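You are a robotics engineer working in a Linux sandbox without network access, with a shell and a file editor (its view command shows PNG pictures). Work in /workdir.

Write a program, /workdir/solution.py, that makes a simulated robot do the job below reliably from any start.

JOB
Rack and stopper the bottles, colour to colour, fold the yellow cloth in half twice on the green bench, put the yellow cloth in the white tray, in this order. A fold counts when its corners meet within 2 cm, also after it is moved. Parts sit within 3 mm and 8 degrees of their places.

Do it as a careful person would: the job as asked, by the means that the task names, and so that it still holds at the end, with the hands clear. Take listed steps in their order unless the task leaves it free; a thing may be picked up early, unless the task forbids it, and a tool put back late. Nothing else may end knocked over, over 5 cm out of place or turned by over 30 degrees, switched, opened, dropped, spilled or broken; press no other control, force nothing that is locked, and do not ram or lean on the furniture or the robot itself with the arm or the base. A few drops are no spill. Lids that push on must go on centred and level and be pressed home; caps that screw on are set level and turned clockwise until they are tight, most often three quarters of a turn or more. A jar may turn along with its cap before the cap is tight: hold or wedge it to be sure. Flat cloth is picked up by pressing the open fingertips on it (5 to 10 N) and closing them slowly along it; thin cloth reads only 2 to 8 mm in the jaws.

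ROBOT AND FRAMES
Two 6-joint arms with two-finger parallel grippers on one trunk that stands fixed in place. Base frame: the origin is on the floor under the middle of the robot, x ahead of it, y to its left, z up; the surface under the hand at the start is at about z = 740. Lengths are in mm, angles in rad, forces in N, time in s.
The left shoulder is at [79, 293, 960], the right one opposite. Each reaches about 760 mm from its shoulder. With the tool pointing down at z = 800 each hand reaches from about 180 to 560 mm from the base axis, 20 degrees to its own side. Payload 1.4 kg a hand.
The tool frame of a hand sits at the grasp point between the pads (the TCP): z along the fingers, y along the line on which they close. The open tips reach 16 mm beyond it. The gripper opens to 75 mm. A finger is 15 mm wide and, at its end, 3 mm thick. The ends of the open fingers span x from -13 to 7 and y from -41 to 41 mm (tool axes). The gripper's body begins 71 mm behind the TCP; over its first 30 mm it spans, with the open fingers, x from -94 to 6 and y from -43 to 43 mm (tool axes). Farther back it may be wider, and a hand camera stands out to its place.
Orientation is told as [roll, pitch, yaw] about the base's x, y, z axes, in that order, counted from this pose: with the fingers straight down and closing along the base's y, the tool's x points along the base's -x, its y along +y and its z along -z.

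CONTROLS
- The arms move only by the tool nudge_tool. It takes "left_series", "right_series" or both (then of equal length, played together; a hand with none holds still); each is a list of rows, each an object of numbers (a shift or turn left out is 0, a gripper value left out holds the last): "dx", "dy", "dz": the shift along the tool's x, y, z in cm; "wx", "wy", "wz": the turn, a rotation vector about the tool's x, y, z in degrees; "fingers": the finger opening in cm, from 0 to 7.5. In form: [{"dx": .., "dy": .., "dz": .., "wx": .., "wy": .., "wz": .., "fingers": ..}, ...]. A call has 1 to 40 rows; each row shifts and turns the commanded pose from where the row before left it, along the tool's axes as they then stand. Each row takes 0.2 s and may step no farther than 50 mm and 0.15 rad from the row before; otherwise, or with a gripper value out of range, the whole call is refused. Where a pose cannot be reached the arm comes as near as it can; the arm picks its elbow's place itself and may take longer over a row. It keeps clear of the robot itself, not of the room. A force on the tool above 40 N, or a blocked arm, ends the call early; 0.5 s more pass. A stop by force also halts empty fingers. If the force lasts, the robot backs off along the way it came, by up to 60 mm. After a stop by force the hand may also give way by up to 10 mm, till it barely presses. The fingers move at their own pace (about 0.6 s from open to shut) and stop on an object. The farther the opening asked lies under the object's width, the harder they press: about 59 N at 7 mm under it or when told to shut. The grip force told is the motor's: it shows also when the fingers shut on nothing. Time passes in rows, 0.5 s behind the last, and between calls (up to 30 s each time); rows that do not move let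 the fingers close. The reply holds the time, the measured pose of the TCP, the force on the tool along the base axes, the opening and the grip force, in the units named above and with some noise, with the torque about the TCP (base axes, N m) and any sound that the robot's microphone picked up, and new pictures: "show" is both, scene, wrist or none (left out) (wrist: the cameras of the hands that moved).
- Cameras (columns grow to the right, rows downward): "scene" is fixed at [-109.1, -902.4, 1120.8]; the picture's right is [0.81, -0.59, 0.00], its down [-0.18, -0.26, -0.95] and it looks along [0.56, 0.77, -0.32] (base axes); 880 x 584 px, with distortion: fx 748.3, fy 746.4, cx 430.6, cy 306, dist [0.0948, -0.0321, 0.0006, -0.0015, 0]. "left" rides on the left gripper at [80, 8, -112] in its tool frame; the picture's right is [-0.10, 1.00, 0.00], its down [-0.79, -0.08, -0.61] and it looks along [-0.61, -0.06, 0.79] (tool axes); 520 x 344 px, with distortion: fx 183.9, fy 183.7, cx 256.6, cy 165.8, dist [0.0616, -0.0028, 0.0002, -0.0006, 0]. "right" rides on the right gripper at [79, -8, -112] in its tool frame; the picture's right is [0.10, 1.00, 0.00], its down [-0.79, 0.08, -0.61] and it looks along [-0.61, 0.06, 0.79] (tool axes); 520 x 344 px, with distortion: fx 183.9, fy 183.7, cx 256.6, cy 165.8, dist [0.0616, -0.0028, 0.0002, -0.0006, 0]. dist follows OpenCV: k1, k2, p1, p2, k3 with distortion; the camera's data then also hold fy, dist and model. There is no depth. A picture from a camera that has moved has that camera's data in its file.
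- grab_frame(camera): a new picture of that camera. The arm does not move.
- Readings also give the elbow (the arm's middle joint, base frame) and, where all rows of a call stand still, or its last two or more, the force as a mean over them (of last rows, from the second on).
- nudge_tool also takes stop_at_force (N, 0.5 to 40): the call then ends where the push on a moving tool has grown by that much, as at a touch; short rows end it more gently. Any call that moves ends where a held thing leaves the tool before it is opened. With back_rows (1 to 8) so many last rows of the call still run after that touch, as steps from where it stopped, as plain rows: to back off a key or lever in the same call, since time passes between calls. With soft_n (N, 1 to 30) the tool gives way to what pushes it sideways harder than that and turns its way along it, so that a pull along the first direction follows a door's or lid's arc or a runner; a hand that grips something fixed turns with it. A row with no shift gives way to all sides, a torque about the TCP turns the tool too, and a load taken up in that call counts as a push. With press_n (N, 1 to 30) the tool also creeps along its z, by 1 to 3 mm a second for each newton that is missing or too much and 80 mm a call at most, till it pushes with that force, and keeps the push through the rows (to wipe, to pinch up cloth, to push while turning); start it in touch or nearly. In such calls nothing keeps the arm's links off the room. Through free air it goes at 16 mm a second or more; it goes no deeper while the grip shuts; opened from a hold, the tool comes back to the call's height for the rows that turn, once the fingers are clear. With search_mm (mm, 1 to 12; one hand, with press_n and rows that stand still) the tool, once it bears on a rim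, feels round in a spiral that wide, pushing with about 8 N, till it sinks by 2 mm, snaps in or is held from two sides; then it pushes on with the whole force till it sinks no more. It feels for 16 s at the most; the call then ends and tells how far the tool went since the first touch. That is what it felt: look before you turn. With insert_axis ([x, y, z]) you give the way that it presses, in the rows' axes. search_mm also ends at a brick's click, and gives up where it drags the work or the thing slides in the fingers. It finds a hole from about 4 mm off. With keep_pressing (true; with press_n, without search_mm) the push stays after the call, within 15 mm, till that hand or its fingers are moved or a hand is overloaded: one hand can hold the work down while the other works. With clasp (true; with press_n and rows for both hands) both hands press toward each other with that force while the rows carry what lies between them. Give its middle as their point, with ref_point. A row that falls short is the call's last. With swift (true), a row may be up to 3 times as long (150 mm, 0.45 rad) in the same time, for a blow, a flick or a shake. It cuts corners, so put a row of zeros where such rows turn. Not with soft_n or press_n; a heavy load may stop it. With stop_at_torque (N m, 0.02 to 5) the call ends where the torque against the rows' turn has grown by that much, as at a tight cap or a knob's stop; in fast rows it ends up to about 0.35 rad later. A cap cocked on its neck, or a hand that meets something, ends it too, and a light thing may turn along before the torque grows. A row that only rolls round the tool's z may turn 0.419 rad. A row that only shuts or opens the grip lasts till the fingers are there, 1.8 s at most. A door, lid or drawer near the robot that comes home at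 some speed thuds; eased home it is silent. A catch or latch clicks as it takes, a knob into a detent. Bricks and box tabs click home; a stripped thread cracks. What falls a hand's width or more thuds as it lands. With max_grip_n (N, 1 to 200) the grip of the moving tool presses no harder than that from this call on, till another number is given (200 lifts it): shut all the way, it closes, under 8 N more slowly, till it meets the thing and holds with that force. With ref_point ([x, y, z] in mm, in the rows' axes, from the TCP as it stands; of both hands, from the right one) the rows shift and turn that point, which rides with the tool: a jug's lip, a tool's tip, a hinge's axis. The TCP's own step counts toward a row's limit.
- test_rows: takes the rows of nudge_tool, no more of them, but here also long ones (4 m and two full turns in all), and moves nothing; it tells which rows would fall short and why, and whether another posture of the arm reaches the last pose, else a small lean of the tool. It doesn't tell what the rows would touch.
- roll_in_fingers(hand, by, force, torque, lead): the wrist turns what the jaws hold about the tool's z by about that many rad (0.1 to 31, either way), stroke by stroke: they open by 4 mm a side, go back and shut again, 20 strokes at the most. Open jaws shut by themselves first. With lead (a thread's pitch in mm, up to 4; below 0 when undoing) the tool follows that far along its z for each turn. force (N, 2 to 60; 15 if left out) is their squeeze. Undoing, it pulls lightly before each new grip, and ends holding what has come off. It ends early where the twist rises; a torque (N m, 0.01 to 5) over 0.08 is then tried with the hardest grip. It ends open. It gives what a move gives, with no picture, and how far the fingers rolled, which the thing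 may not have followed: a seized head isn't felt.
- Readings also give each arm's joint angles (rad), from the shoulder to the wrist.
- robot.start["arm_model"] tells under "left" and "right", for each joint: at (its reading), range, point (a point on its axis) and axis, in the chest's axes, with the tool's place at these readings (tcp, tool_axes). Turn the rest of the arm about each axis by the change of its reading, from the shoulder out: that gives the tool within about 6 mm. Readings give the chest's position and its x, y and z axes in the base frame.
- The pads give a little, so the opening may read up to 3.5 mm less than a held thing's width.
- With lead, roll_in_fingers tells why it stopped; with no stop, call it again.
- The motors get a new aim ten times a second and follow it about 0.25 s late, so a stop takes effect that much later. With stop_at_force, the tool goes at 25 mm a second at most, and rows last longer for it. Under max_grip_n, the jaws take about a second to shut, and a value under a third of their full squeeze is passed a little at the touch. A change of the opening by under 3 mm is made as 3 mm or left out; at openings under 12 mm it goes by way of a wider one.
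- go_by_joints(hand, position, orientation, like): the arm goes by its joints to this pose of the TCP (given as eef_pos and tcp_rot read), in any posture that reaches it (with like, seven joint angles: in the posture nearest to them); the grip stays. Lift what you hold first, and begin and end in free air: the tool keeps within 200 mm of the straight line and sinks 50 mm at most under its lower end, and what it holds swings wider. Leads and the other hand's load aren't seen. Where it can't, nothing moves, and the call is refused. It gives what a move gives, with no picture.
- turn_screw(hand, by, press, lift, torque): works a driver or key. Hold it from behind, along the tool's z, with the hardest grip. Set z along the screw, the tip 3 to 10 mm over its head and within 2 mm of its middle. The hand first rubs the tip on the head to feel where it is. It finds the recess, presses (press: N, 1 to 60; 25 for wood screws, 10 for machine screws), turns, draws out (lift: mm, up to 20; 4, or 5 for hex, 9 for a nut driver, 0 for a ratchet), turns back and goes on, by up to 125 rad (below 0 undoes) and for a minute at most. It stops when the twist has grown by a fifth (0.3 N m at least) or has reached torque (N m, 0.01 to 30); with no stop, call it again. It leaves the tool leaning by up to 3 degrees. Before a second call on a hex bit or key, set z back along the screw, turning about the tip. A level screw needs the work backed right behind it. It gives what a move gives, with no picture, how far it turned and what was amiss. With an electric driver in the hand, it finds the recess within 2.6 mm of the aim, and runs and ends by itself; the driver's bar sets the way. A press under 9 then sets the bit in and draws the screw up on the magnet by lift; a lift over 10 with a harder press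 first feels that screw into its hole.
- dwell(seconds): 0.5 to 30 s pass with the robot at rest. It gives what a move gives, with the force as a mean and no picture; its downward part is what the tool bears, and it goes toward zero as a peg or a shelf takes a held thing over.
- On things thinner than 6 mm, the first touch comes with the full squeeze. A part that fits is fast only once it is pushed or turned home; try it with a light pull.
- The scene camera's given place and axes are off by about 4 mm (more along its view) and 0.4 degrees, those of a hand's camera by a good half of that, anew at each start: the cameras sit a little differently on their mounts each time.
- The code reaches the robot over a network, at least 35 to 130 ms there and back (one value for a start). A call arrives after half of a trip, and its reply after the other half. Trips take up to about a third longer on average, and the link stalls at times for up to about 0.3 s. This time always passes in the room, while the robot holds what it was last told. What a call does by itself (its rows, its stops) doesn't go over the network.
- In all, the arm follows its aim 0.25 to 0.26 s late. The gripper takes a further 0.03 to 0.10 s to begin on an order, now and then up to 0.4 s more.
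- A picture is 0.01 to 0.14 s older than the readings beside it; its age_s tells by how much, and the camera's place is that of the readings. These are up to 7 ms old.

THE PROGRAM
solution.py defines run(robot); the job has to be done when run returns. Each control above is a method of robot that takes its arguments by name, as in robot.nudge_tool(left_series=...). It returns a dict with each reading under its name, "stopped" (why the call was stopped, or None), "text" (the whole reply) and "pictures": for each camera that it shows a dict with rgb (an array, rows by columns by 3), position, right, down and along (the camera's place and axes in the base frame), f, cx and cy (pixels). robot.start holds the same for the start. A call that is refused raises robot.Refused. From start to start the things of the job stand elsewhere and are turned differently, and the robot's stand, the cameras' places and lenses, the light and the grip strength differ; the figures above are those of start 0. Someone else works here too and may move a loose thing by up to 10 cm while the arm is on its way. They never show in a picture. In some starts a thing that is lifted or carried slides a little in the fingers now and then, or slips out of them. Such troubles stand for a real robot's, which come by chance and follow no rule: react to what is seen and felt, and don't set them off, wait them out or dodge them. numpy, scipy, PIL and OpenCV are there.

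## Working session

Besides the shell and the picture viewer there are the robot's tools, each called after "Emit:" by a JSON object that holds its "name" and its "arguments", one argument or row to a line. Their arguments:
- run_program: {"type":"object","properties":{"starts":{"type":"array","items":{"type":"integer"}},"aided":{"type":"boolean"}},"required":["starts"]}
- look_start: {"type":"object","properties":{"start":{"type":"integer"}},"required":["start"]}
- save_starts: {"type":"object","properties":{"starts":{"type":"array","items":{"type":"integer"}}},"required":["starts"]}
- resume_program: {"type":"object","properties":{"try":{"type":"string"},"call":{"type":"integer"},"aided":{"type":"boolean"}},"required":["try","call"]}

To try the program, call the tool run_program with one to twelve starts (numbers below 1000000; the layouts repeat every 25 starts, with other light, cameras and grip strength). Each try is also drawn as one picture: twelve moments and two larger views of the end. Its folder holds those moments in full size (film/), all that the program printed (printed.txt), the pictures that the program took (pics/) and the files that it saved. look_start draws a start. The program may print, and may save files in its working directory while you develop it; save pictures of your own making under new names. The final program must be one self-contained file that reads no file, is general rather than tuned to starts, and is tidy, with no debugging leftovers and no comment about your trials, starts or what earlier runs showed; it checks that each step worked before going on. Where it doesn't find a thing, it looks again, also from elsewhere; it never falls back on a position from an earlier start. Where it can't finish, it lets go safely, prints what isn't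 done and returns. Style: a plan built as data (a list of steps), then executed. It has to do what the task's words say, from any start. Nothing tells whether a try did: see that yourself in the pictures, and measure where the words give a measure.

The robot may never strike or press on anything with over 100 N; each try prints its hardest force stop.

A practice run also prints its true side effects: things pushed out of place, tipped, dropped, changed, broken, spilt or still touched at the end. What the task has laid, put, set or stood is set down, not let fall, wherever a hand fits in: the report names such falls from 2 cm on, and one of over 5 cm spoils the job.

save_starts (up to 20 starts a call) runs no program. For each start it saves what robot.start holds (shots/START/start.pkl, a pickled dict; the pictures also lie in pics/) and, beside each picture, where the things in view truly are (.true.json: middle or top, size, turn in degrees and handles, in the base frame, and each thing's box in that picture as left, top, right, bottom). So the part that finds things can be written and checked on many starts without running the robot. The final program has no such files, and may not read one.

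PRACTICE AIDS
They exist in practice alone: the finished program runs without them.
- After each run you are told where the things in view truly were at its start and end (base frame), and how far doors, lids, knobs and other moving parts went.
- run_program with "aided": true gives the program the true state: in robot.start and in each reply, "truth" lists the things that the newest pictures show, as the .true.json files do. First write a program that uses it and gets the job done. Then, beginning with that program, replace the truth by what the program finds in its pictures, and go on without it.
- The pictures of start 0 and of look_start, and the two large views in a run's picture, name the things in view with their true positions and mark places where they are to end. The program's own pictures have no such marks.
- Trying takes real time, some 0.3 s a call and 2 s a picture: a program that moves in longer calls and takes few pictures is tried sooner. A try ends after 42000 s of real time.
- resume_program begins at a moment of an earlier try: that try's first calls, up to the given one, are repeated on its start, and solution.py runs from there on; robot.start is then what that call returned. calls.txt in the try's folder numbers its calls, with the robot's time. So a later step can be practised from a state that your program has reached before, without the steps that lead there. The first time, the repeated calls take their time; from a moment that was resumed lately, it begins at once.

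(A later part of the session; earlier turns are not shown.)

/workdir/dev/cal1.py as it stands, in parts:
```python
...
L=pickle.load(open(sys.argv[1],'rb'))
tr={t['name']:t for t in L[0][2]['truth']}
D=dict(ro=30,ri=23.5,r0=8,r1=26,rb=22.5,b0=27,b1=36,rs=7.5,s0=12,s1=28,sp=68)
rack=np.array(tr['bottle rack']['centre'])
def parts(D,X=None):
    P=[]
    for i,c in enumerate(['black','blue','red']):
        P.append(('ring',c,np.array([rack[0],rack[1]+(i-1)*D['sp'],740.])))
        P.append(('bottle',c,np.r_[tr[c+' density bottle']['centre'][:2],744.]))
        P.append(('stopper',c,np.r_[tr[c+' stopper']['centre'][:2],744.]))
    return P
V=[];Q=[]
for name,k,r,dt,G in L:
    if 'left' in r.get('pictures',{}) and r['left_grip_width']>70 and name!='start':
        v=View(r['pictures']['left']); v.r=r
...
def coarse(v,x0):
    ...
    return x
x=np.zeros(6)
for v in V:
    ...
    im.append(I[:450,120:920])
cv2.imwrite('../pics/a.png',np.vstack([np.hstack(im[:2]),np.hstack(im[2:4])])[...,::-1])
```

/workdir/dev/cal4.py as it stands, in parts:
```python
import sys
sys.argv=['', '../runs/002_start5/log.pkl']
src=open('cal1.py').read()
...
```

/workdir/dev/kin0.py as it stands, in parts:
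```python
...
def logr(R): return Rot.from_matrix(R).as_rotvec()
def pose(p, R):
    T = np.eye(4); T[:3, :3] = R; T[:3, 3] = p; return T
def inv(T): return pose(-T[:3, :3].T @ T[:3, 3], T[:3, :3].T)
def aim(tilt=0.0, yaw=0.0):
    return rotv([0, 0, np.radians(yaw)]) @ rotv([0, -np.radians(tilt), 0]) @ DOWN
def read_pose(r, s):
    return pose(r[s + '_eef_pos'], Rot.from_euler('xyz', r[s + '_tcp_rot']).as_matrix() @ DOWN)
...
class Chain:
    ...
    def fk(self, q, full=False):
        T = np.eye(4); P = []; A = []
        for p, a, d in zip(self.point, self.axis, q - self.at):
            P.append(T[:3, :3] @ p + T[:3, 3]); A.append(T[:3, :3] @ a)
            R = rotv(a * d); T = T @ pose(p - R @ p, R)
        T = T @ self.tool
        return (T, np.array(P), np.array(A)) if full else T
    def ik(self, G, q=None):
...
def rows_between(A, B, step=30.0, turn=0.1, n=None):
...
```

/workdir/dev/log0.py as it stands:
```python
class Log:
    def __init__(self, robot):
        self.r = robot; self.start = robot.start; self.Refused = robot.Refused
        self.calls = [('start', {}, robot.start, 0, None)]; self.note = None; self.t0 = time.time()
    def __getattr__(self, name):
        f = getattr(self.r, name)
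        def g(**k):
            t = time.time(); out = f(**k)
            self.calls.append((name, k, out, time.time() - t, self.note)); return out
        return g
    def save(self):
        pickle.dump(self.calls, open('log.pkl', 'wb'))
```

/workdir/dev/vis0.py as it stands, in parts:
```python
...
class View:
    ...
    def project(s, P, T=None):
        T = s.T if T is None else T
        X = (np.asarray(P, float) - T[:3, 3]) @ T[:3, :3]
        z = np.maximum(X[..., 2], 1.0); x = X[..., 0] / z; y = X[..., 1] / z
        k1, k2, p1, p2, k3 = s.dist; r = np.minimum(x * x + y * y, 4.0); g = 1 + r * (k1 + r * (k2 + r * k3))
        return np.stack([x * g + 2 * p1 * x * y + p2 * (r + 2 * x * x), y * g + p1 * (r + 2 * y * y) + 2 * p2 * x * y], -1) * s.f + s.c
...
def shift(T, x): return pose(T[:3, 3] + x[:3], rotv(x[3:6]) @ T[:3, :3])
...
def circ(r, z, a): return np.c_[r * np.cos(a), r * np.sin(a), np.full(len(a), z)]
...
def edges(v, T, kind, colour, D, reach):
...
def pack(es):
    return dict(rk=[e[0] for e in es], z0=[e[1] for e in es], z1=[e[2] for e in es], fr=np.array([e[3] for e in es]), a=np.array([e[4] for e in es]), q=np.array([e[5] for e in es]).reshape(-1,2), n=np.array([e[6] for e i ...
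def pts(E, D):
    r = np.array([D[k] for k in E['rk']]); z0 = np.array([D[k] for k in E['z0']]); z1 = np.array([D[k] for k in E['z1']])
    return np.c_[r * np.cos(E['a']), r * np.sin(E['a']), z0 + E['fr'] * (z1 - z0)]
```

View /workdir/pics/a.png

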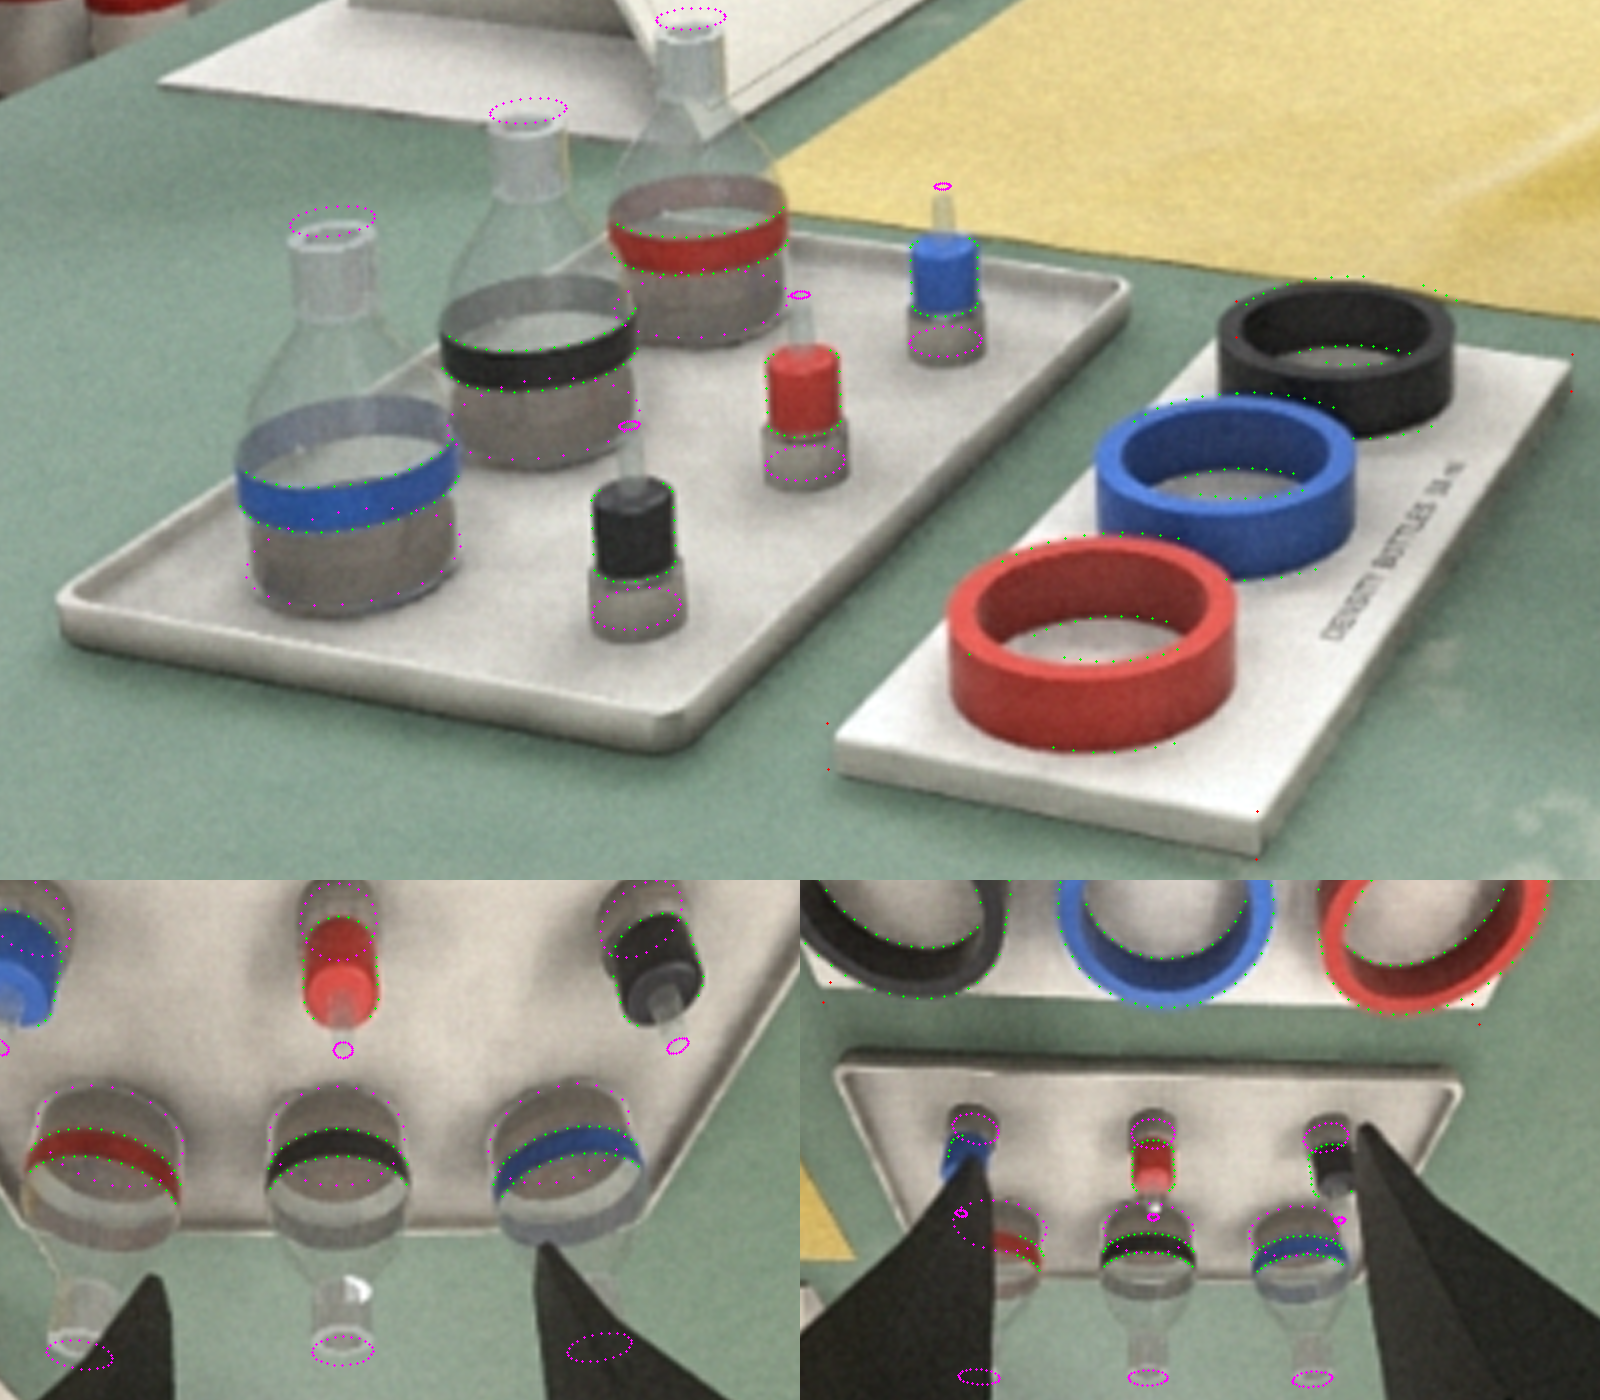

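```bash
cd /workdir/dev && cat > cal5.py <<'EOF'
import sys
sys.argv=['', '../runs/002_start5/log.pkl']
src=open('cal1.py').read()
exec(src.split("x=np.zeros(6)")[0])
D.update(ro=28.7,ri=23.4,r0=10,rb=22.4,b0=20,b1=30,rs=8.4,s0=12.5,s1=27.5,sp=72)
sv=View(L[0][2]['pictures']['scene']); sv.T=shift(sv.T0,np.r_[-2.38,4.26,-6.26,np.radians([0.04,-0.26,0.02])])
for v in V: v.T=shift(v.T0,coarse(v,np.zeros(6)))
def fit(v,keys=()):
  Dn=dict(D)
  for reach in [3,2,2,1.5,1.5]:
    E=[pack(edges(v,pose(p,np.eye(3)),kind,c,Dn,reach)) for kind,c,p in parts(Dn)]
    def res(x):
        T=shift(v.T,x[:6]*[1,1,1,.01,.01,.01]); d=dict(Dn); d.update(zip(keys,x[7:]))
        return np.concatenate([((v.project(p+pts(e,d),T)-e['q'])*e['n']).sum(1)+x[6] for (kind,c,p),e in zip(parts(d),E) if len(e['a'])])
    s=least_squares(res,np.r_[np.zeros(7),[Dn[k] for k in keys]],loss='cauchy',f_scale=.2*reach); v.T=shift(v.T,s.x[:6]*[1,1,1,.01,.01,.01]); Dn.update(zip(keys,s.x[7:]))
  print(s.x[6:],np.median(np.abs(s.fun)).round(3),v.T[:3,3]-v.T0[:3,3],np.degrees(logr(v.T[:3,:3]@v.T0[:3,:3].T)))
  return E,Dn
def draw(v,Ev,Z,box,D):
        I=cv2.resize(v.rgb.astype(np.uint8),None,fx=Z,fy=Z,interpolation=cv2.INTER_CUBIC)
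        px=lambda q:tuple(((q+.5)*Z-.5).round().astype(int))
        def dots(P,col):
            for q in v.project(P): cv2.circle(I,px(q),1,col,-1)
        a=np.radians(np.arange(0,360,15))
        for (kind,c,p),ee in zip(parts(D),Ev):
            if len(ee['a']):
                q=v.project(p+pts(ee,D)); r=((ee['q']-q)*ee['n']).sum(1)
                for a_,b_ in zip(q,q+np.clip(r,-1,1)[:,None]*ee['n']*8): cv2.line(I,px(a_),px(b_),(0,255,0),1)
            if kind=='bottle': dots(p+circ(8.5,78,a),(255,0,255))
        for z in (10,):
          for sx in (-45,45):
            for sy in (-108,108): dots(np.array([[rack[0]+sx,rack[1]+sy,740+z]]),(255,0,0))
        dots(np.array(tr['yellow cloth']['corners']),(255,0,0))
        return I[box[1]*Z:box[3]*Z,box[0]*Z:box[2]*Z,::-1]
sv.T=shift(sv.T0,coarse(sv,np.zeros(6))*0); sv.T=shift(sv.T0,np.r_[-2.38,4.26,-6.26,np.radians([0.04,-0.26,0.02])])
Es,Dn=fit(sv,('ro','ri','rb','b0','b1','rs','s0','s1'))
E=[fit(v)[0] for v in V]
A=draw(sv,Es,4,(90,355,490,575),Dn); C=draw(V[1],E[1],4,(60,0,460,205),D)
cv2.imwrite('../pics/a.png',np.vstack([A,C]))
EOF
python3 cal5.py
```

```text
[ 0.05 29.33 23.13 22.82 19.17 29.27 10.24 13.02 27.07] 0.135 [-16.54   3.64  13.76] [0.96 0.51 0.93]
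[0.1] 0.137 [-3.48  3.27  3.59] [-2.2   3.36 -0.94]
[0.08] 0.166 [-3.06  2.    1.05] [-1.78  4.03 -1.07]
[0.04] 0.16 [-1.62  1.66  2.28] [-1.72  4.25 -1.08]
[0.01] 0.162 [-0.2  -3.46  2.44] [-2.57  4.18 -1.39]
[-0.01] 0.114 [5.24 5.2  8.96] [-1.11  4.51 -0.78]
[0.09] 0.168 [-1.42 -0.19  5.29] [-2.16  2.88 -1.04]
[0.09] 0.202 [0.12 3.03 1.56] [-1.88  3.02 -0.72]
[0.] 0.18 [-3.34  1.01  0.65] [-1.56  4.16 -1.48]
[0.17] 0.09 [ 1.79  2.14 -0.57] [-1.34  4.38 -1.03]
[0.02] 0.075 [3.27 3.11 0.52] [-1.3   5.36 -1.12]
```

View /workdir/pics/a.png

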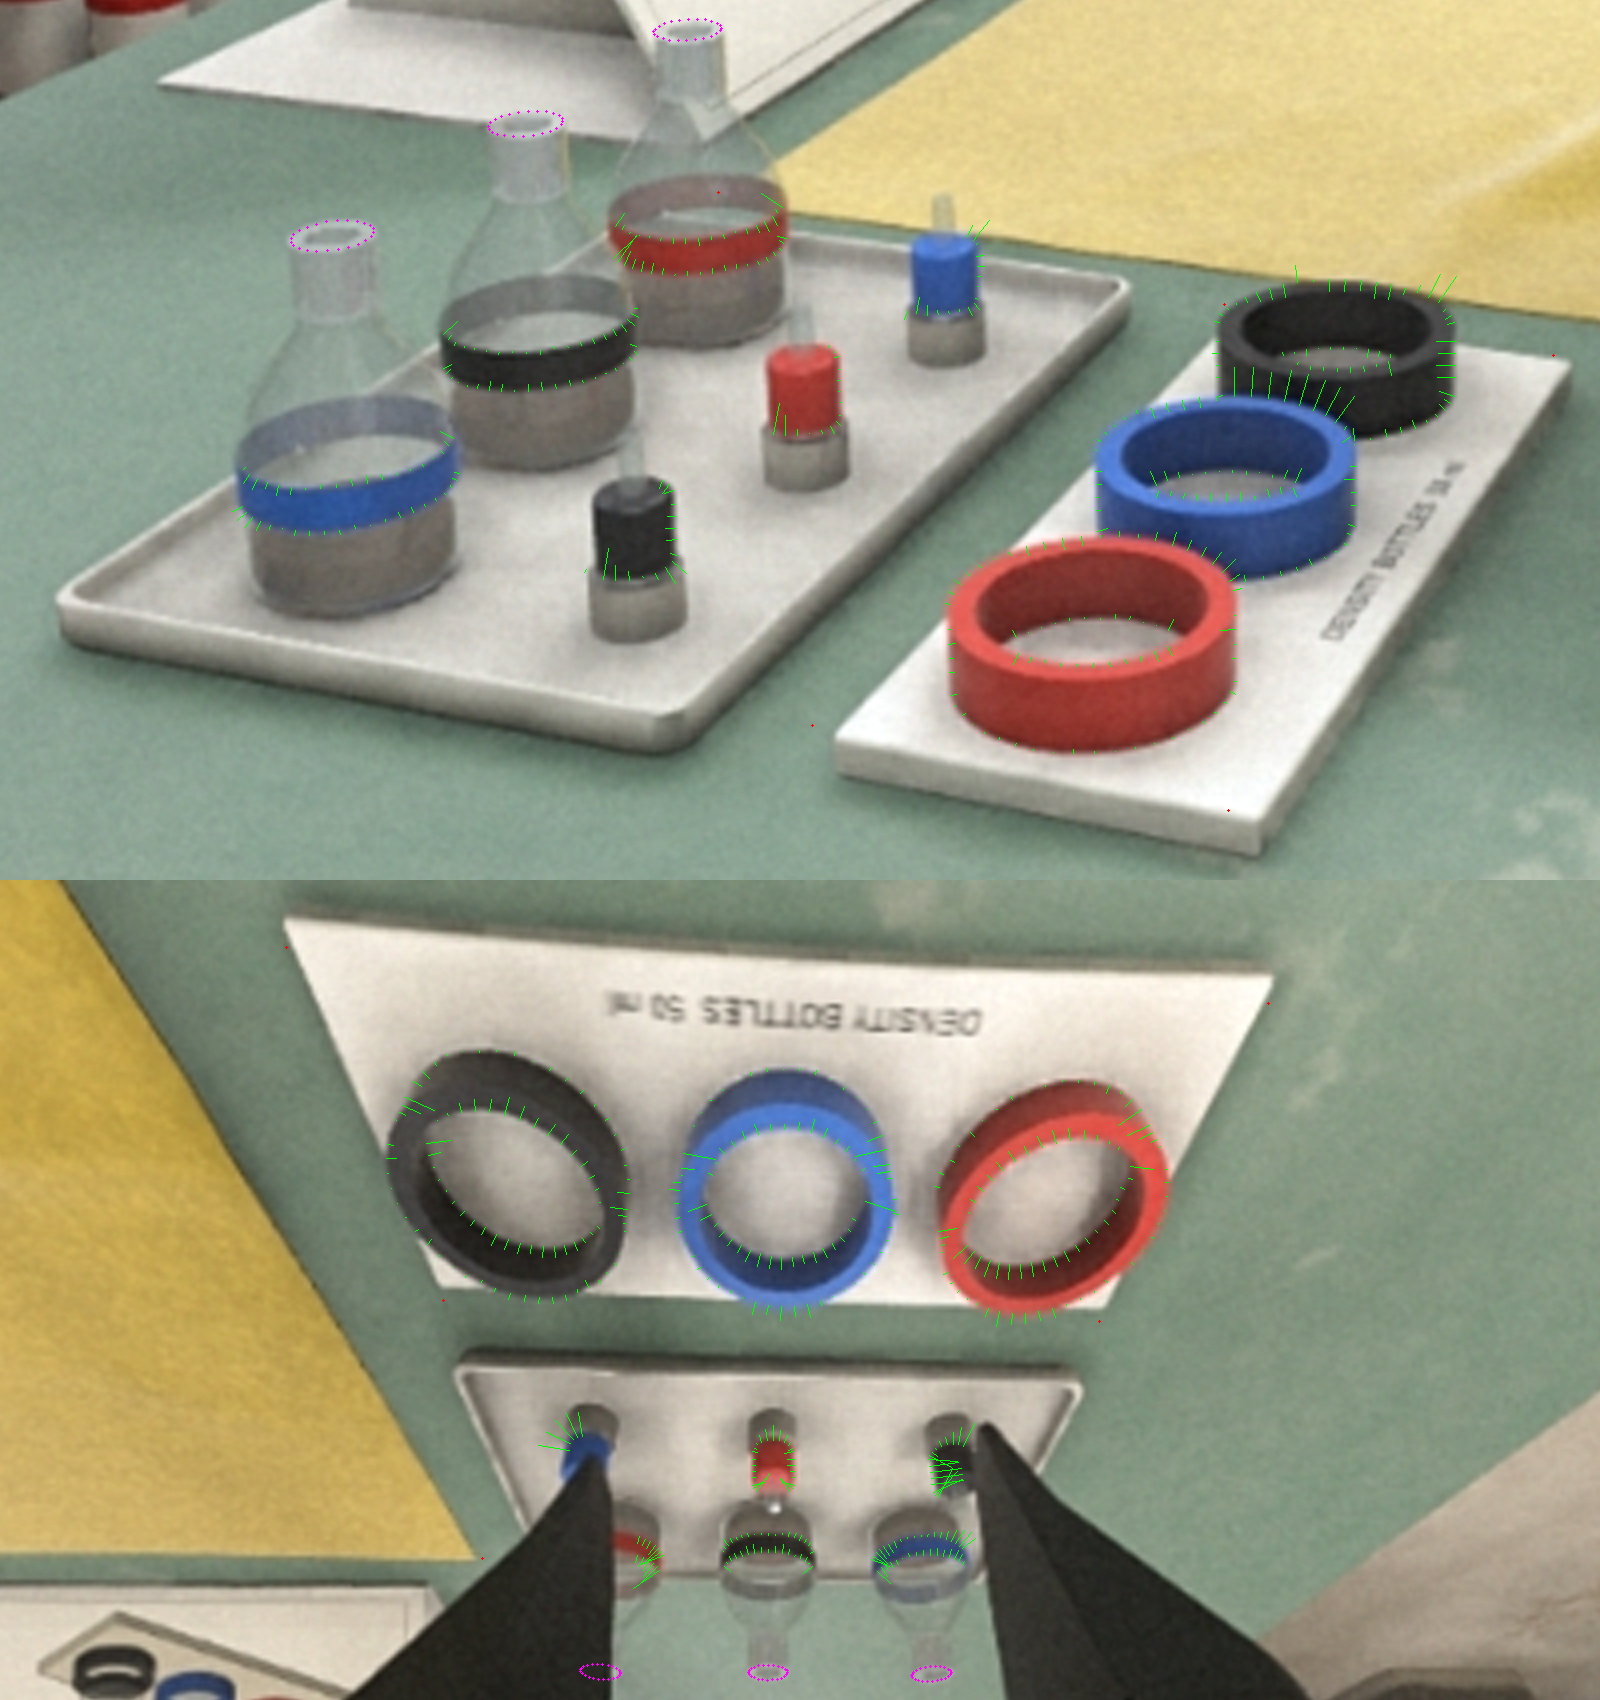

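```bash
cd /workdir/dev && sed -i "s/np.array(\[rack\[0\],rack\[1\]+(i-1)\*D\['sp'\],740.\])/np.array([rack[0]+D['ox'],rack[1]+(i-1)*D['sp'],740.])/; s/sp=68)/sp=68,ox=5)/" cal1.py && sed -i "s/^for free in .*/for free in (['ro','ri','r0','rb','b0','b1','rs','s0','s1','ox'],):/" cal3.py && python3 cal3.py
```

```text
[-2.38  4.26 -6.26  0.04 -0.26  0.02] [ 0.83  0.1  -0.34 -1.27  0.41 -0.54 -0.52  1.56  0.56  0.43 -0.98 -0.34 -0.6   1.06 -1.57  0.1  -0.64  0.04]
{'ro': 28.75, 'ri': 23.36, 'r0': 9.83, 'r1': 26.0, 'rb': 22.24, 'b0': 20.07, 'b1': 30.13, 'rs': 8.23, 's0': 13.47, 's1': 28.22, 'sp': 72.0, 'ox': 4.97, 'f': 0.0, 'cx': 0.0, 'cy': 0.0, 'k1': 0.0} [0.06 0.15] [0.1, 0.08, 0.08, 0.07, 0.09, 0.08, 0.08, 0.09, 0.07, 0.07, 0.1] 37.17519218711561
[394.8 358.8 921. ] tcp err [-0.35 -2.37 -0.39] rot [-2.14  4.86 -0.81] tool [1.37 5.17 0.55]
[439.3 361.2 876.6] tcp err [-1.2  -2.47 -7.04] rot [-1.78  5.12 -0.98] tool [1.26 5.33 0.5 ]
[443.6 362.  836.9] tcp err [-0.86 -2.78 -6.62] rot [-1.67  5.06 -0.98] tool [1.19 5.26 0.51]
[437.3 424.5 821.9] tcp err [ 0.54 -9.48 -6.85] rot [-2.53  4.89 -1.29] tool [1.36 5.43 0.79]
[439.9 294.6 822.8] tcp err [1.36 1.91 2.93] rot [-1.06  4.65 -0.76] tool [1.11 4.64 0.78]
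[437.5 358.2 842.3] tcp err [ 1.27 -5.51  1.31] rot [-2.21  4.68 -1.06] tool [-2.04  4.75  1.09]
[438.8 361.8 845.3] tcp err [ 0.87 -1.07  0.56] rot [-2.08  4.64 -0.72] tool [4.12 2.97 0.76]
[498.6 357.2 843.5] tcp err [-1.3  -3.93 -9.22] rot [-1.48  5.22 -1.35] tool [1.38 5.36 0.77]
[559.9 361.  863.5] tcp err [-1.39 -1.49 -9.37] rot [-1.34  5.19 -1.02] tool [1.11 5.31 0.52]
[618.8 361.8 884.5] tcp err [ -2.12  -0.56 -11.23] rot [-1.28  4.87 -1.12] tool [1.22 4.98 0.49]
scene [-0.93 -2.3  -0.88] [0.31 0.35 0.33]
```

```bash
cd /workdir/dev && cat >> cal3.py <<'EOF'
pickle.dump([(np.array(v.r['left_joint angles'])[J],read_pose(v.r,'left'),v.T0,v.T,v.r) for v in V[:-1]],open('poses5.pkl','wb'))
EOF
python3 cal3.py > /dev/null; cat > cal6.py <<'EOF'
from vis0 import *
S=pickle.load(open('poses5.pkl','rb')); L=pickle.load(open('../runs/002_start5/log.pkl','rb')); c=Chain(L[0][2],'left')
for name,pb,pt in [('joints',.01,.01),('joints+tool',.01,1),('joints+base',1,.01),('all',1,1)]:
  def res(x,pr=False):
    out=[]
    for q,M,T0,T,r in S:
        E=shift(np.eye(4),x[6:12]*[1,1,1,.01,.01,.01])@c.fk(q+np.radians(x[:6]))@inv(c.fk(q))@M@shift(np.eye(4),x[12:]*[1,1,1,.01,.01,.01])
        Tt=T@inv(T0)@M
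        out.append(np.r_[Tt[:3,3]-E[:3,3],np.degrees(logr(Tt[:3,:3]@E[:3,:3].T))*4])
    if pr: print(np.array(out)/[1,1,1,4,4,4]) if name=='all' or name=='joints' else 0; return np.sqrt((np.array(out)**2).mean())
    return np.r_[np.ravel(out),x[:6]/5,x[6:12]/10/pb,x[12:]/10/pt]
  s=least_squares(res,np.zeros(18)); print(name,s.x[:6],s.x[6:12],s.x[12:],res(s.x,True))
EOF
python3 cal6.py
```

```text
[[ 0.55  0.82 -2.08 -0.11  0.12  0.06]
 [-1.63  0.25 -3.05 -0.1   0.28  0.15]
 [-1.89 -0.18 -0.86 -0.03  0.22  0.17]
 [-0.71 -6.13 -0.49 -0.2   0.36 -0.15]
 [ 3.91  3.62  2.92  0.21 -0.41 -0.08]
 [ 3.28 -1.79  0.44  0.16  0.03 -0.43]
 [ 2.93  1.63  0.88 -0.29 -0.24 -0.06]
 [-1.37 -1.5  -1.01 -0.06  0.33 -0.15]
 [ 0.37  0.98  0.98  0.    0.27  0.21]
 [ 1.21  1.87  2.09 -0.09 -0.07  0.18]]
joints [-0.25  2.51 -4.04  6.2  -1.3  -0.86] [ 0.07 -0.   -0.   -0.06  0.6  -0.2 ] [-0.01 -0.   -0.02 -0.02  0.06  0.  ] 1.6341270055890371
joints+tool [-0.25  2.6  -3.44  4.99 -1.48  0.26] [ 0.06 -0.   -0.01 -0.1   0.57 -0.19] [ 0.38  0.87 -3.33 -0.38  1.07  1.96] 1.5789331875508639
joints+base [-5.41  0.84  0.19  4.8  -0.58 -1.12] [ 6.34 -3.16  1.38 -1.07 -1.37 -9.03] [ 0.01 -0.   -0.03 -0.   -0.03  0.  ] 0.9099204887914547
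[[-0.37  0.27  0.42 -0.04  0.03  0.17]
 [-0.06  0.54 -0.3  -0.07  0.21  0.08]
 [ 0.35  0.78  0.75  0.01  0.14  0.08]
 [ 0.9  -2.    1.07  0.01  0.2  -0.23]
 [ 0.79  1.29 -0.06  0.12 -0.37  0.14]
 [-0.08 -0.97 -1.22  0.24 -0.17 -0.17]
 [-0.47  0.32 -1.25 -0.14 -0.24  0.16]
 [ 0.08 -1.38 -0.49 -0.05  0.27 -0.29]
 [-0.06  0.45  0.39  0.01  0.22  0.05]
 [-1.02  0.67  0.66 -0.09 -0.12 -0.05]]
all [-5.13  0.84 -0.07  5.02 -0.68 -0.22] [ 6.23 -2.64 -3.51 -1.08 -1.13 -8.64] [ 0.32  0.44 -5.33 -0.17 -0.26  1.49] 0.7344256119387422
```

```bash
cd /workdir
cat > dev/e2.py <<'EOF'
def run(robot):
    robot = Log(robot)
    try: go(robot)
    finally: robot.save()
def go(robot):
    np.set_printoptions(suppress=True,linewidth=200,precision=2)
    s='left'; c=Chain(robot.start,s)
    st={'cmd':read_pose(robot.start, s),'q':c.at}
    def path(Gs, **k):
        rows=[]
        for G in Gs:
            rows+=rows_between(st['cmd'],G); st['cmd']=G
        r = robot.nudge_tool(left_series=rows, **k)
        q=np.array(r['left_joint angles'])[J]; qc=c.ik(G,q)[0]; M=read_pose(r,s)
        print('%.1f'%r['time'],'dq',np.degrees(q-st['q']),'err',np.degrees(q-qc),'pos',M[:3,3],'F',r['left_contact_force']); st['q']=q
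        return r
    G0=pose([445,360,860],aim(22,9)); q0=c.ik(G0)[0]
    path([G0])
    for sg in (1,-1,1):
        print('ramp',sg)
        for i in range(11):
            q0=q0+sg*np.radians([.12,.22,.22,-.2,.15,.2]); path([c.fk(q0)])
    print('dither')
    A=np.radians([.4,1.1,1.1,-.9,.5,.7])
    for k in range(6):
        q0=q0+np.radians(np.random.default_rng(k).normal(size=6)*.3)
        amp=[1.5,1.5,-1.2,-1.2,1,1,-.8,-.8,.6,.6,-.4,-.4,.2,0] if k<3 else [2,-2,1.7,-1.5,1.3,-1.1,.9,-.7,.5,-.3,0]
        path([c.fk(q0+a*A) for a in amp])
    print('descents')
    for k in range(3):
        path([pose([445+k,360,880],aim(22,9))])
        path([pose([445+k,360,z],aim(22,9)) for z in (870,862,856,852,850)])
        for z in (846,842,838): path([pose([445+k,360,z+2],aim(22,9)),pose([445+k,360,z],aim(22,9))])
    robot.dwell(seconds=3); path([st['cmd']])
EOF
cat dev/kin0.py dev/log0.py dev/e2.py > solution.py
```

```text
(no output)
```

Emit:
{"name": "run_program", "arguments": {
  "starts": [5]
}}

```text
start 5: the program ran to its end; ended at 71 s after 57 calls; force stops 0; side effects: none; picture: runs/003_start5/film.png
truly, at the start (base frame, mm): bottle rack middle [440.0, 360.0, 753.0], turned -90.0 degrees; red density bottle middle [620.0, 288.0, 783.0], turned -90.0 degrees; red stopper middle [550.0, 360.0, 765.0], turned -90.0 degrees; blue density bottle middle [620.0, 432.0, 783.0], turned -90.0 degrees; blue stopper middle [550.0, 288.0, 765.0], turned -90.0 degrees; black density bottle middle [620.0, 360.0, 783.0], turned -90.0 degrees; black stopper middle [550.0, 432.0, 765.0], turned -90.0 degrees; yellow cloth middle [514.0, 40.0, 741.0], its own corners [[367.0, -126.0, 741.0], [664.0, -129.0, 742.0], [662.0, 210.0, 741.0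], [364.0, 206.0, 746.0]], 100% lying open; green bench top [520.0, 40.0, 740.0], turned -90.0 degrees; cloth tray top [510.0, -290.0, 744.0], turned -90.0 degrees; white tray middle [510.0, -290.0, 752.0], turned -90.0 degrees
truly, at the end (base frame, mm): bottle rack middle [440.0, 360.0, 753.0], turned -90.0 degrees; red density bottle middle [620.0, 288.0, 783.0], turned -90.0 degrees; red stopper middle [550.0, 360.0, 765.0], turned -90.0 degrees; blue density bottle middle [620.0, 432.0, 783.0], turned -90.0 degrees; blue stopper middle [550.0, 288.0, 765.0], turned -90.0 degrees; black density bottle middle [620.0, 360.0, 783.0], turned -90.0 degrees; black stopper middle [550.0, 432.0, 765.0], turned -90.0 degrees; yellow cloth middle [514.0, 40.0, 741.0], its own corners [[367.0, -126.0, 741.0], [664.0, -129.0, 742.0], [662.0, 210.0, 741.0], [364.0, 206.0, 746.0]], 100% lying open; green bench top [520.0, 40.0, 740.0], turned -90.0 degrees; cloth tray top [510.0, -290.0, 744.0], turned -90.0 degrees; bottle tray middle [590.0, 360.0, 748.0], turned -90.0 degrees; white tray middle [510.0, -290.0, 752.0], turned -90.0 degrees
-1.1]
42.9 dq [ 0.46 -0.8  -0.34  0.23  0.    0.  ] err [-0.1   0.21 -0.35  0.19  0.09 -0.05] pos [441.5 349.9 839.2] F [2.4, 0.0, 0.2]
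46.6 dq [-0.06 -0.11  1.15 -0.11 -0.63 -0.11] err [ 0.04  0.15  0.29 -0.12 -0.05 -0.16] pos [435.2 348.3 834.5] F [1.6, 0.3, -0.4]
50.4 dq [-0.34 -0.4   0.    0.23  0.23 -0.11] err [-0.06  0.15  0.37 -0.02 -0.16 -0.31] pos [435.  351.  837.3] F [0.6, 0.1, -0.1]
descents
51.4 dq [-1.6  -1.89 -5.84  7.05 -1.49 -2.41] err [ 0.03  1.22  0.24 -0.4   0.36  0.04] pos [443.7 360.4 871.7] F [-0.9, -1.5, -2.8]
53.0 dq [ 0.    0.92  2.69 -5.27  0.11  0.  ] err [ 0.03 -0.54 -0.8   0.75  0.48  0.04] pos [447.4 360.9 856.4] F [0.6, -0.4, 3.2]
53.9 dq [ 0.11  0.4   0.4  -0.92  0.    0.11] err [ 0.14 -0.55 -0.84  0.68  0.48  0.15] pos [448.1 360.5 852.5] F [0.1, 0.3, 2.1]
54.9 dq [ 0.    0.46  0.52 -0.86  0.    0.  ] err [ 0.14 -0.51 -0.76  0.67  0.48  0.15] pos [448.3 360.5 848.2] F [0.4, -0.2, 1.6]
55.9 dq [ 0.    0.52  0.52 -1.03  0.   -0.11] err [ 0.14 -0.43 -0.65  0.48  0.48  0.04] pos [448.1 360.8 843.6] F [-1.4, 0.1, 1.9]
56.8 dq [ 0.11 -2.41 -3.72  7.79  0.    0.11] err [ 0.23  0.91  0.91 -0.76  0.47  0.13] pos [442.7 359.4 870.4] F [0.9, -1.0, -1.3]
58.4 dq [-0.11  1.32  2.12 -5.1   0.   -0.11] err [ 0.12 -0.45 -0.7   0.55  0.47  0.02] pos [448.7 360.8 855.8] F [0.8, -0.4, 1.5]
59.4 dq [ 0.11  0.4   0.17 -0.8   0.    0.11] err [ 0.23 -0.46 -0.97  0.6   0.47  0.13] pos [449.6 360.5 852.4] F [0.2, -0.5, 1.5]
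60.3 dq [-0.11  0.57  0.4  -0.8   0.    0.  ] err [ 0.12 -0.3  -1.    0.64  0.47  0.13] pos [450.  360.6 847.9] F [0.3, -0.2, 1.7]
61.3 dq [-0.11  0.4   0.52 -0.86 -0.11 -0.11] err [ 0.   -0.33 -0.89  0.63  0.35  0.02] pos [449.4 361.4 843.3] F [0.5, -0.4, 1.8]
62.2 dq [ 0.11 -2.46 -3.61  7.79  0.11  0.11] err [ 0.09  0.94  0.78 -0.6   0.46  0.11] pos [443.9 360.  871.1] F [-0.6, -1.3, -2.4]
63.8 dq [-0.11  1.38  2.01 -5.1   0.   -0.11] err [-0.02 -0.35 -0.94  0.7   0.46 -0.01] pos [450.  361.3 855.8] F [-0.8, -0.6, 0.8]
64.8 dq [ 0.    0.52  0.4  -0.8   0.    0.  ] err [-0.02 -0.24 -0.98  0.74  0.46 -0.01] pos [450.4 361.4 851.8] F [0.8, 0.1, 1.8]
65.7 dq [ 0.11  0.29  0.4  -0.92  0.    0.  ] err [ 0.09 -0.38 -1.01  0.67  0.46 -0.01] pos [451.2 360.9 848.4] F [2.6, 1.0, 0.6]
66.7 dq [ 0.    0.63  0.4  -0.8   0.    0.  ] err [ 0.09 -0.17 -1.02  0.71  0.46 -0.01] pos [450.6 361.2 843.4] F [-0.5, 0.1, 1.7]
71.0 dq [0.   0.   0.11 0.   0.   0.  ] err [ 0.09 -0.17 -0.91  0.71  0.46 -0.01] pos [450.3 361.2 843.1] F [-0.2, 0.5, 1.8]
```

```bash
cd /workdir; cat $(ls -d runs/* | tail -1)/printed.txt | sed 's/  */ /g'
```

```text
3.0 dq [ 41.43 17.16 14.95 -52.76 -0.74 50.53] err [-0.43 -0.66 0.99 -0.01 -0.67 -0.42] pos [439.9 360.6 859.5] F [-6.2, -0.9, -0.6]
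ramp 1
3.7 dq [ 0.17 0.4 -0.11 -0.4 0.34 0.29] err [-0.38 -0.48 0.65 -0.21 -0.47 -0.33] pos [441.5 360.5 858.2] F [-7.2, -0.2, 0.2]
4.5 dq [ 0. 0. 0.11 -0.06 0. 0. ] err [-0.5 -0.7 0.55 -0.07 -0.62 -0.53] pos [441.6 360.5 857.9] F [1.7, 1.1, 0.1]
5.3 dq [ 0.11 0.29 0. -0.11 0.17 0.4 ] err [-0.5 -0.64 0.33 0.02 -0.6 -0.33] pos [441.3 360.2 856.4] F [-3.3, -0.6, -0.2]
6.0 dq [0.17 0.11 0. 0. 0.11 0.11] err [-0.45 -0.74 0.11 0.22 -0.64 -0.42] pos [441.6 359. 855. ] F [-0.6, 0.6, 2.3]
6.8 dq [ 0.34 0.4 0. -0.23 0.17 0.29] err [-0.23 -0.56 -0.11 0.19 -0.62 -0.33] pos [441.8 357.5 853.1] F [-3.4, -0.2, 0.4]
7.6 dq [-0.11 0. 0.11 -0.29 0. 0. ] err [-0.46 -0.78 -0.22 0.1 -0.77 -0.53] pos [442.4 357.7 852.3] F [-0.2, 0.3, 1.9]
8.3 dq [ 0.17 0.46 0. -0.11 0.23 0.4 ] err [-0.41 -0.54 -0.44 0.19 -0.69 -0.33] pos [441.6 356.7 849.1] F [-0.3, 0.5, 1.8]
9.1 dq [ 0. 0. 0.29 -0.17 0. 0. ] err [-0.53 -0.76 -0.37 0.22 -0.84 -0.53] pos [441. 356.3 847.9] F [0.4, 1.4, 1.1]
9.9 dq [ 0.4 0.52 0.11 -0.11 0.69 0.52] err [-0.25 -0.47 -0.48 0.3 -0.3 -0.21] pos [439.9 354.9 844.6] F [0.1, 0.4, 1.2]
10.6 dq [ 0.23 0.11 0.4 -0.29 0. 0.17] err [-0.14 -0.57 -0.3 0.22 -0.45 -0.24] pos [438.7 353.5 842.2] F [-1.3, 0.3, 1.7]
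11.4 dq [ 0. 0.4 0.17 -0.29 0. 0.23] err [-0.26 -0.39 -0.34 0.13 -0.6 -0.21] pos [437.3 353.4 839. ] F [3.3, 1.2, 0.6]
ramp -1
12.2 dq [0. 0. 0. 0. 0. 0.] err [-0.14 -0.17 -0.13 -0.07 -0.45 -0.01] pos [437.6 353.4 839.2] F [1.8, 1.2, 0.4]
12.9 dq [0. 0. 0. 0.06 0. 0. ] err [-0.02 0.05 0.1 -0.21 -0.3 0.19] pos [437.3 353.8 839.2] F [-0.2, 0.8, 1.1]
13.7 dq [-0.11 0. 0. 0.34 0. 0. ] err [-0.02 0.27 0.32 -0.07 -0.15 0.39] pos [436.4 353.5 839.1] F [-2.1, -0.4, -0.7]
14.4 dq [-0.17 -0.11 -0.11 0.17 -0.11 -0.52] err [-0.07 0.37 0.42 -0.1 -0.11 0.07] pos [435.7 354.9 839.6] F [-1.7, -0.9, -1.3]
15.2 dq [ 0. 0. -0.29 0.23 0. 0.11] err [ 0.05 0.59 0.35 -0.07 0.04 0.39] pos [437. 355. 841.] F [0.8, -0.3, -0.5]
16.0 dq [ 0. 0. -0.11 0. 0. -0.34] err [ 0.17 0.82 0.46 -0.27 0.19 0.24] pos [437.2 355.2 841.3] F [-1.0, -0.4, -2.8]
16.9 dq [-0.11 -0.11 -0.4 0.29 -0.17 -0.06] err [ 0.18 0.92 0.28 -0.18 0.16 0.38] pos [438.7 355.9 843.2] F [2.4, 0.8, -1.5]
17.6 dq [-0.11 -0.29 0. 0.11 -0.11 -0.4 ] err [ 0.18 0.85 0.5 -0.27 0.2 0.18] pos [439.1 356.3 845.1] F [4.9, -0.5, -1.7]
18.4 dq [0. 0. 0. 0.06 0. 0. ] err [ 0.3 1.07 0.72 -0.41 0.35 0.38] pos [439. 356.4 845.6] F [0.5, -1.1, -1.7]
19.1 dq [-0.17 -0.23 -0.46 0.4 0. -0.23] err [ 0.25 1.06 0.48 -0.21 0.5 0.35] pos [440.3 358.2 848.6] F [0.6, 0.1, -1.6]
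19.9 dq [ 0. -0.29 -0.11 0. 0. -0.29] err [ 0.37 1. 0.59 -0.41 0.65 0.27] pos [441.5 358.5 851.4] F [-3.2, -1.7, -1.9]
ramp 1
20.7 dq [0. 0. 0. 0. 0. 0.11] err [ 0.25 0.78 0.37 -0.21 0.5 0.18] pos [441.6 358.4 851.5] F [0.0, -0.6, -1.6]
21.4 dq [0.06 0. 0. 0. 0. 0. ] err [ 0.19 0.56 0.15 -0.01 0.35 -0.02] pos [441.6 358.2 851.2] F [-0.3, -0.6, -1.3]
22.2 dq [ 0. 0. 0. -0.06 0. 0. ] err [ 0.07 0.34 -0.07 0.13 0.2 -0.22] pos [441.6 358.1 851. ] F [0.1, 0.2, 0.4]
23.0 dq [0.11 0. 0. 0. 0.11 0.29] err [ 0.06 0.12 -0.29 0.33 0.16 -0.13] pos [441.6 357.4 850.6] F [-2.4, -1.0, -0.5]
23.7 dq [ 0.11 0.11 0.11 -0.11 0. 0.11] err [ 0.06 0.01 -0.4 0.42 0.01 -0.22] pos [442. 356.5 850.6] F [0.0, -0.6, 0.4]
24.5 dq [-0.23 0. 0.29 -0.4 0. 0. ] err [-0.29 -0.2 -0.34 0.22 -0.14 -0.41] pos [441.4 357.9 849.2] F [-2.6, 0.6, 1.5]
25.3 dq [ 0.23 0. 0.11 -0.23 0. 0.06] err [-0.18 -0.43 -0.44 0.19 -0.29 -0.56] pos [441.6 356.5 848.6] F [1.1, 1.2, 2.3]
26.0 dq [ 0.11 0. 0.4 -0.17 0.29 0.34] err [-0.19 -0.65 -0.26 0.22 -0.15 -0.42] pos [440.2 356. 847.1] F [0.8, 1.1, 1.4]
26.8 dq [ 0. 0.17 0. -0.11 0. 0.29] err [-0.31 -0.7 -0.48 0.3 -0.3 -0.33] pos [440. 355.7 845.9] F [-2.5, 1.2, 1.8]
27.6 dq [ 0.06 0.23 0. 0. 0.11 -0.11] err [-0.37 -0.69 -0.7 0.5 -0.34 -0.64] pos [439.4 355.8 844.3] F [0.1, -0.1, 1.9]
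28.3 dq [ 0.23 0.29 0.4 -0.11 0.06 0.63] err [-0.26 -0.62 -0.52 0.59 -0.43 -0.21] pos [437.9 354.3 841.4] F [0.6, 1.0, 1.4]
dither
31.9 dq [ 0.29 0.63 0.8 -0.46 0.34 0.17] err [-0.01 0.05 0.09 0.1 0.08 -0.15] pos [433.5 352. 834. ] F [-1.4, 0.7, 0.3]
35.5 dq [ 0. 0.29 0.06 -0.69 0.29 0.23] err [-0.12 0.09 0.05 -0.2 0.09 -0.05] pos [434.8 352.9 832. ] F [-0.6, -0.6, -0.3]
39.1 dq [ 0.23 0. -0.06 -0.74 0.4 0.29] err [ 0.06 0.25 0.12 -0.21 -0.05 -0.11] pos [438.4 352.9 832.8] F [2.2, 0.2, -1.1]
42.9 dq [ 0.46 -0.8 -0.34 0.23 0. 0. ] err [-0.1 0.21 -0.35 0.19 0.09 -0.05] pos [441.5 349.9 839.2] F [2.4, 0.0, 0.2]
46.6 dq [-0.06 -0.11 1.15 -0.11 -0.63 -0.11] err [ 0.04 0.15 0.29 -0.12 -0.05 -0.16] pos [435.2 348.3 834.5] F [1.6, 0.3, -0.4]
50.4 dq [-0.34 -0.4 0. 0.23 0.23 -0.11] err [-0.06 0.15 0.37 -0.02 -0.16 -0.31] pos [435. 351. 837.3] F [0.6, 0.1, -0.1]
descents
51.4 dq [-1.6 -1.89 -5.84 7.05 -1.49 -2.41] err [ 0.03 1.22 0.24 -0.4 0.36 0.04] pos [443.7 360.4 871.7] F [-0.9, -1.5, -2.8]
53.0 dq [ 0. 0.92 2.69 -5.27 0.11 0. ] err [ 0.03 -0.54 -0.8 0.75 0.48 0.04] pos [447.4 360.9 856.4] F [0.6, -0.4, 3.2]
53.9 dq [ 0.11 0.4 0.4 -0.92 0. 0.11] err [ 0.14 -0.55 -0.84 0.68 0.48 0.15] pos [448.1 360.5 852.5] F [0.1, 0.3, 2.1]
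54.9 dq [ 0. 0.46 0.52 -0.86 0. 0. ] err [ 0.14 -0.51 -0.76 0.67 0.48 0.15] pos [448.3 360.5 848.2] F [0.4, -0.2, 1.6]
55.9 dq [ 0. 0.52 0.52 -1.03 0. -0.11] err [ 0.14 -0.43 -0.65 0.48 0.48 0.04] pos [448.1 360.8 843.6] F [-1.4, 0.1, 1.9]
56.8 dq [ 0.11 -2.41 -3.72 7.79 0. 0.11] err [ 0.23 0.91 0.91 -0.76 0.47 0.13] pos [442.7 359.4 870.4] F [0.9, -1.0, -1.3]
58.4 dq [-0.11 1.32 2.12 -5.1 0. -0.11] err [ 0.12 -0.45 -0.7 0.55 0.47 0.02] pos [448.7 360.8 855.8] F [0.8, -0.4, 1.5]
59.4 dq [ 0.11 0.4 0.17 -0.8 0. 0.11] err [ 0.23 -0.46 -0.97 0.6 0.47 0.13] pos [449.6 360.5 852.4] F [0.2, -0.5, 1.5]
60.3 dq [-0.11 0.57 0.4 -0.8 0. 0. ] err [ 0.12 -0.3 -1. 0.64 0.47 0.13] pos [450. 360.6 847.9] F [0.3, -0.2, 1.7]
61.3 dq [-0.11 0.4 0.52 -0.86 -0.11 -0.11] err [ 0. -0.33 -0.89 0.63 0.35 0.02] pos [449.4 361.4 843.3] F [0.5, -0.4, 1.8]
62.2 dq [ 0.11 -2.46 -3.61 7.79 0.11 0.11] err [ 0.09 0.94 0.78 -0.6 0.46 0.11] pos [443.9 360. 871.1] F [-0.6, -1.3, -2.4]
63.8 dq [-0.11 1.38 2.01 -5.1 0. -0.11] err [-0.02 -0.35 -0.94 0.7 0.46 -0.01] pos [450. 361.3 855.8] F [-0.8, -0.6, 0.8]
64.8 dq [ 0. 0.52 0.4 -0.8 0. 0. ] err [-0.02 -0.24 -0.98 0.74 0.46 -0.01] pos [450.4 361.4 851.8] F [0.8, 0.1, 1.8]
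65.7 dq [ 0.11 0.29 0.4 -0.92 0. 0. ] err [ 0.09 -0.38 -1.01 0.67 0.46 -0.01] pos [451.2 360.9 848.4] F [2.6, 1.0, 0.6]
66.7 dq [ 0. 0.63 0.4 -0.8 0. 0. ] err [ 0.09 -0.17 -1.02 0.71 0.46 -0.01] pos [450.6 361.2 843.4] F [-0.5, 0.1, 1.7]
71.0 dq [0. 0. 0.11 0. 0. 0. ] err [ 0.09 -0.17 -0.91 0.71 0.46 -0.01] pos [450.3 361.2 843.1] F [-0.2, 0.5, 1.8]
```

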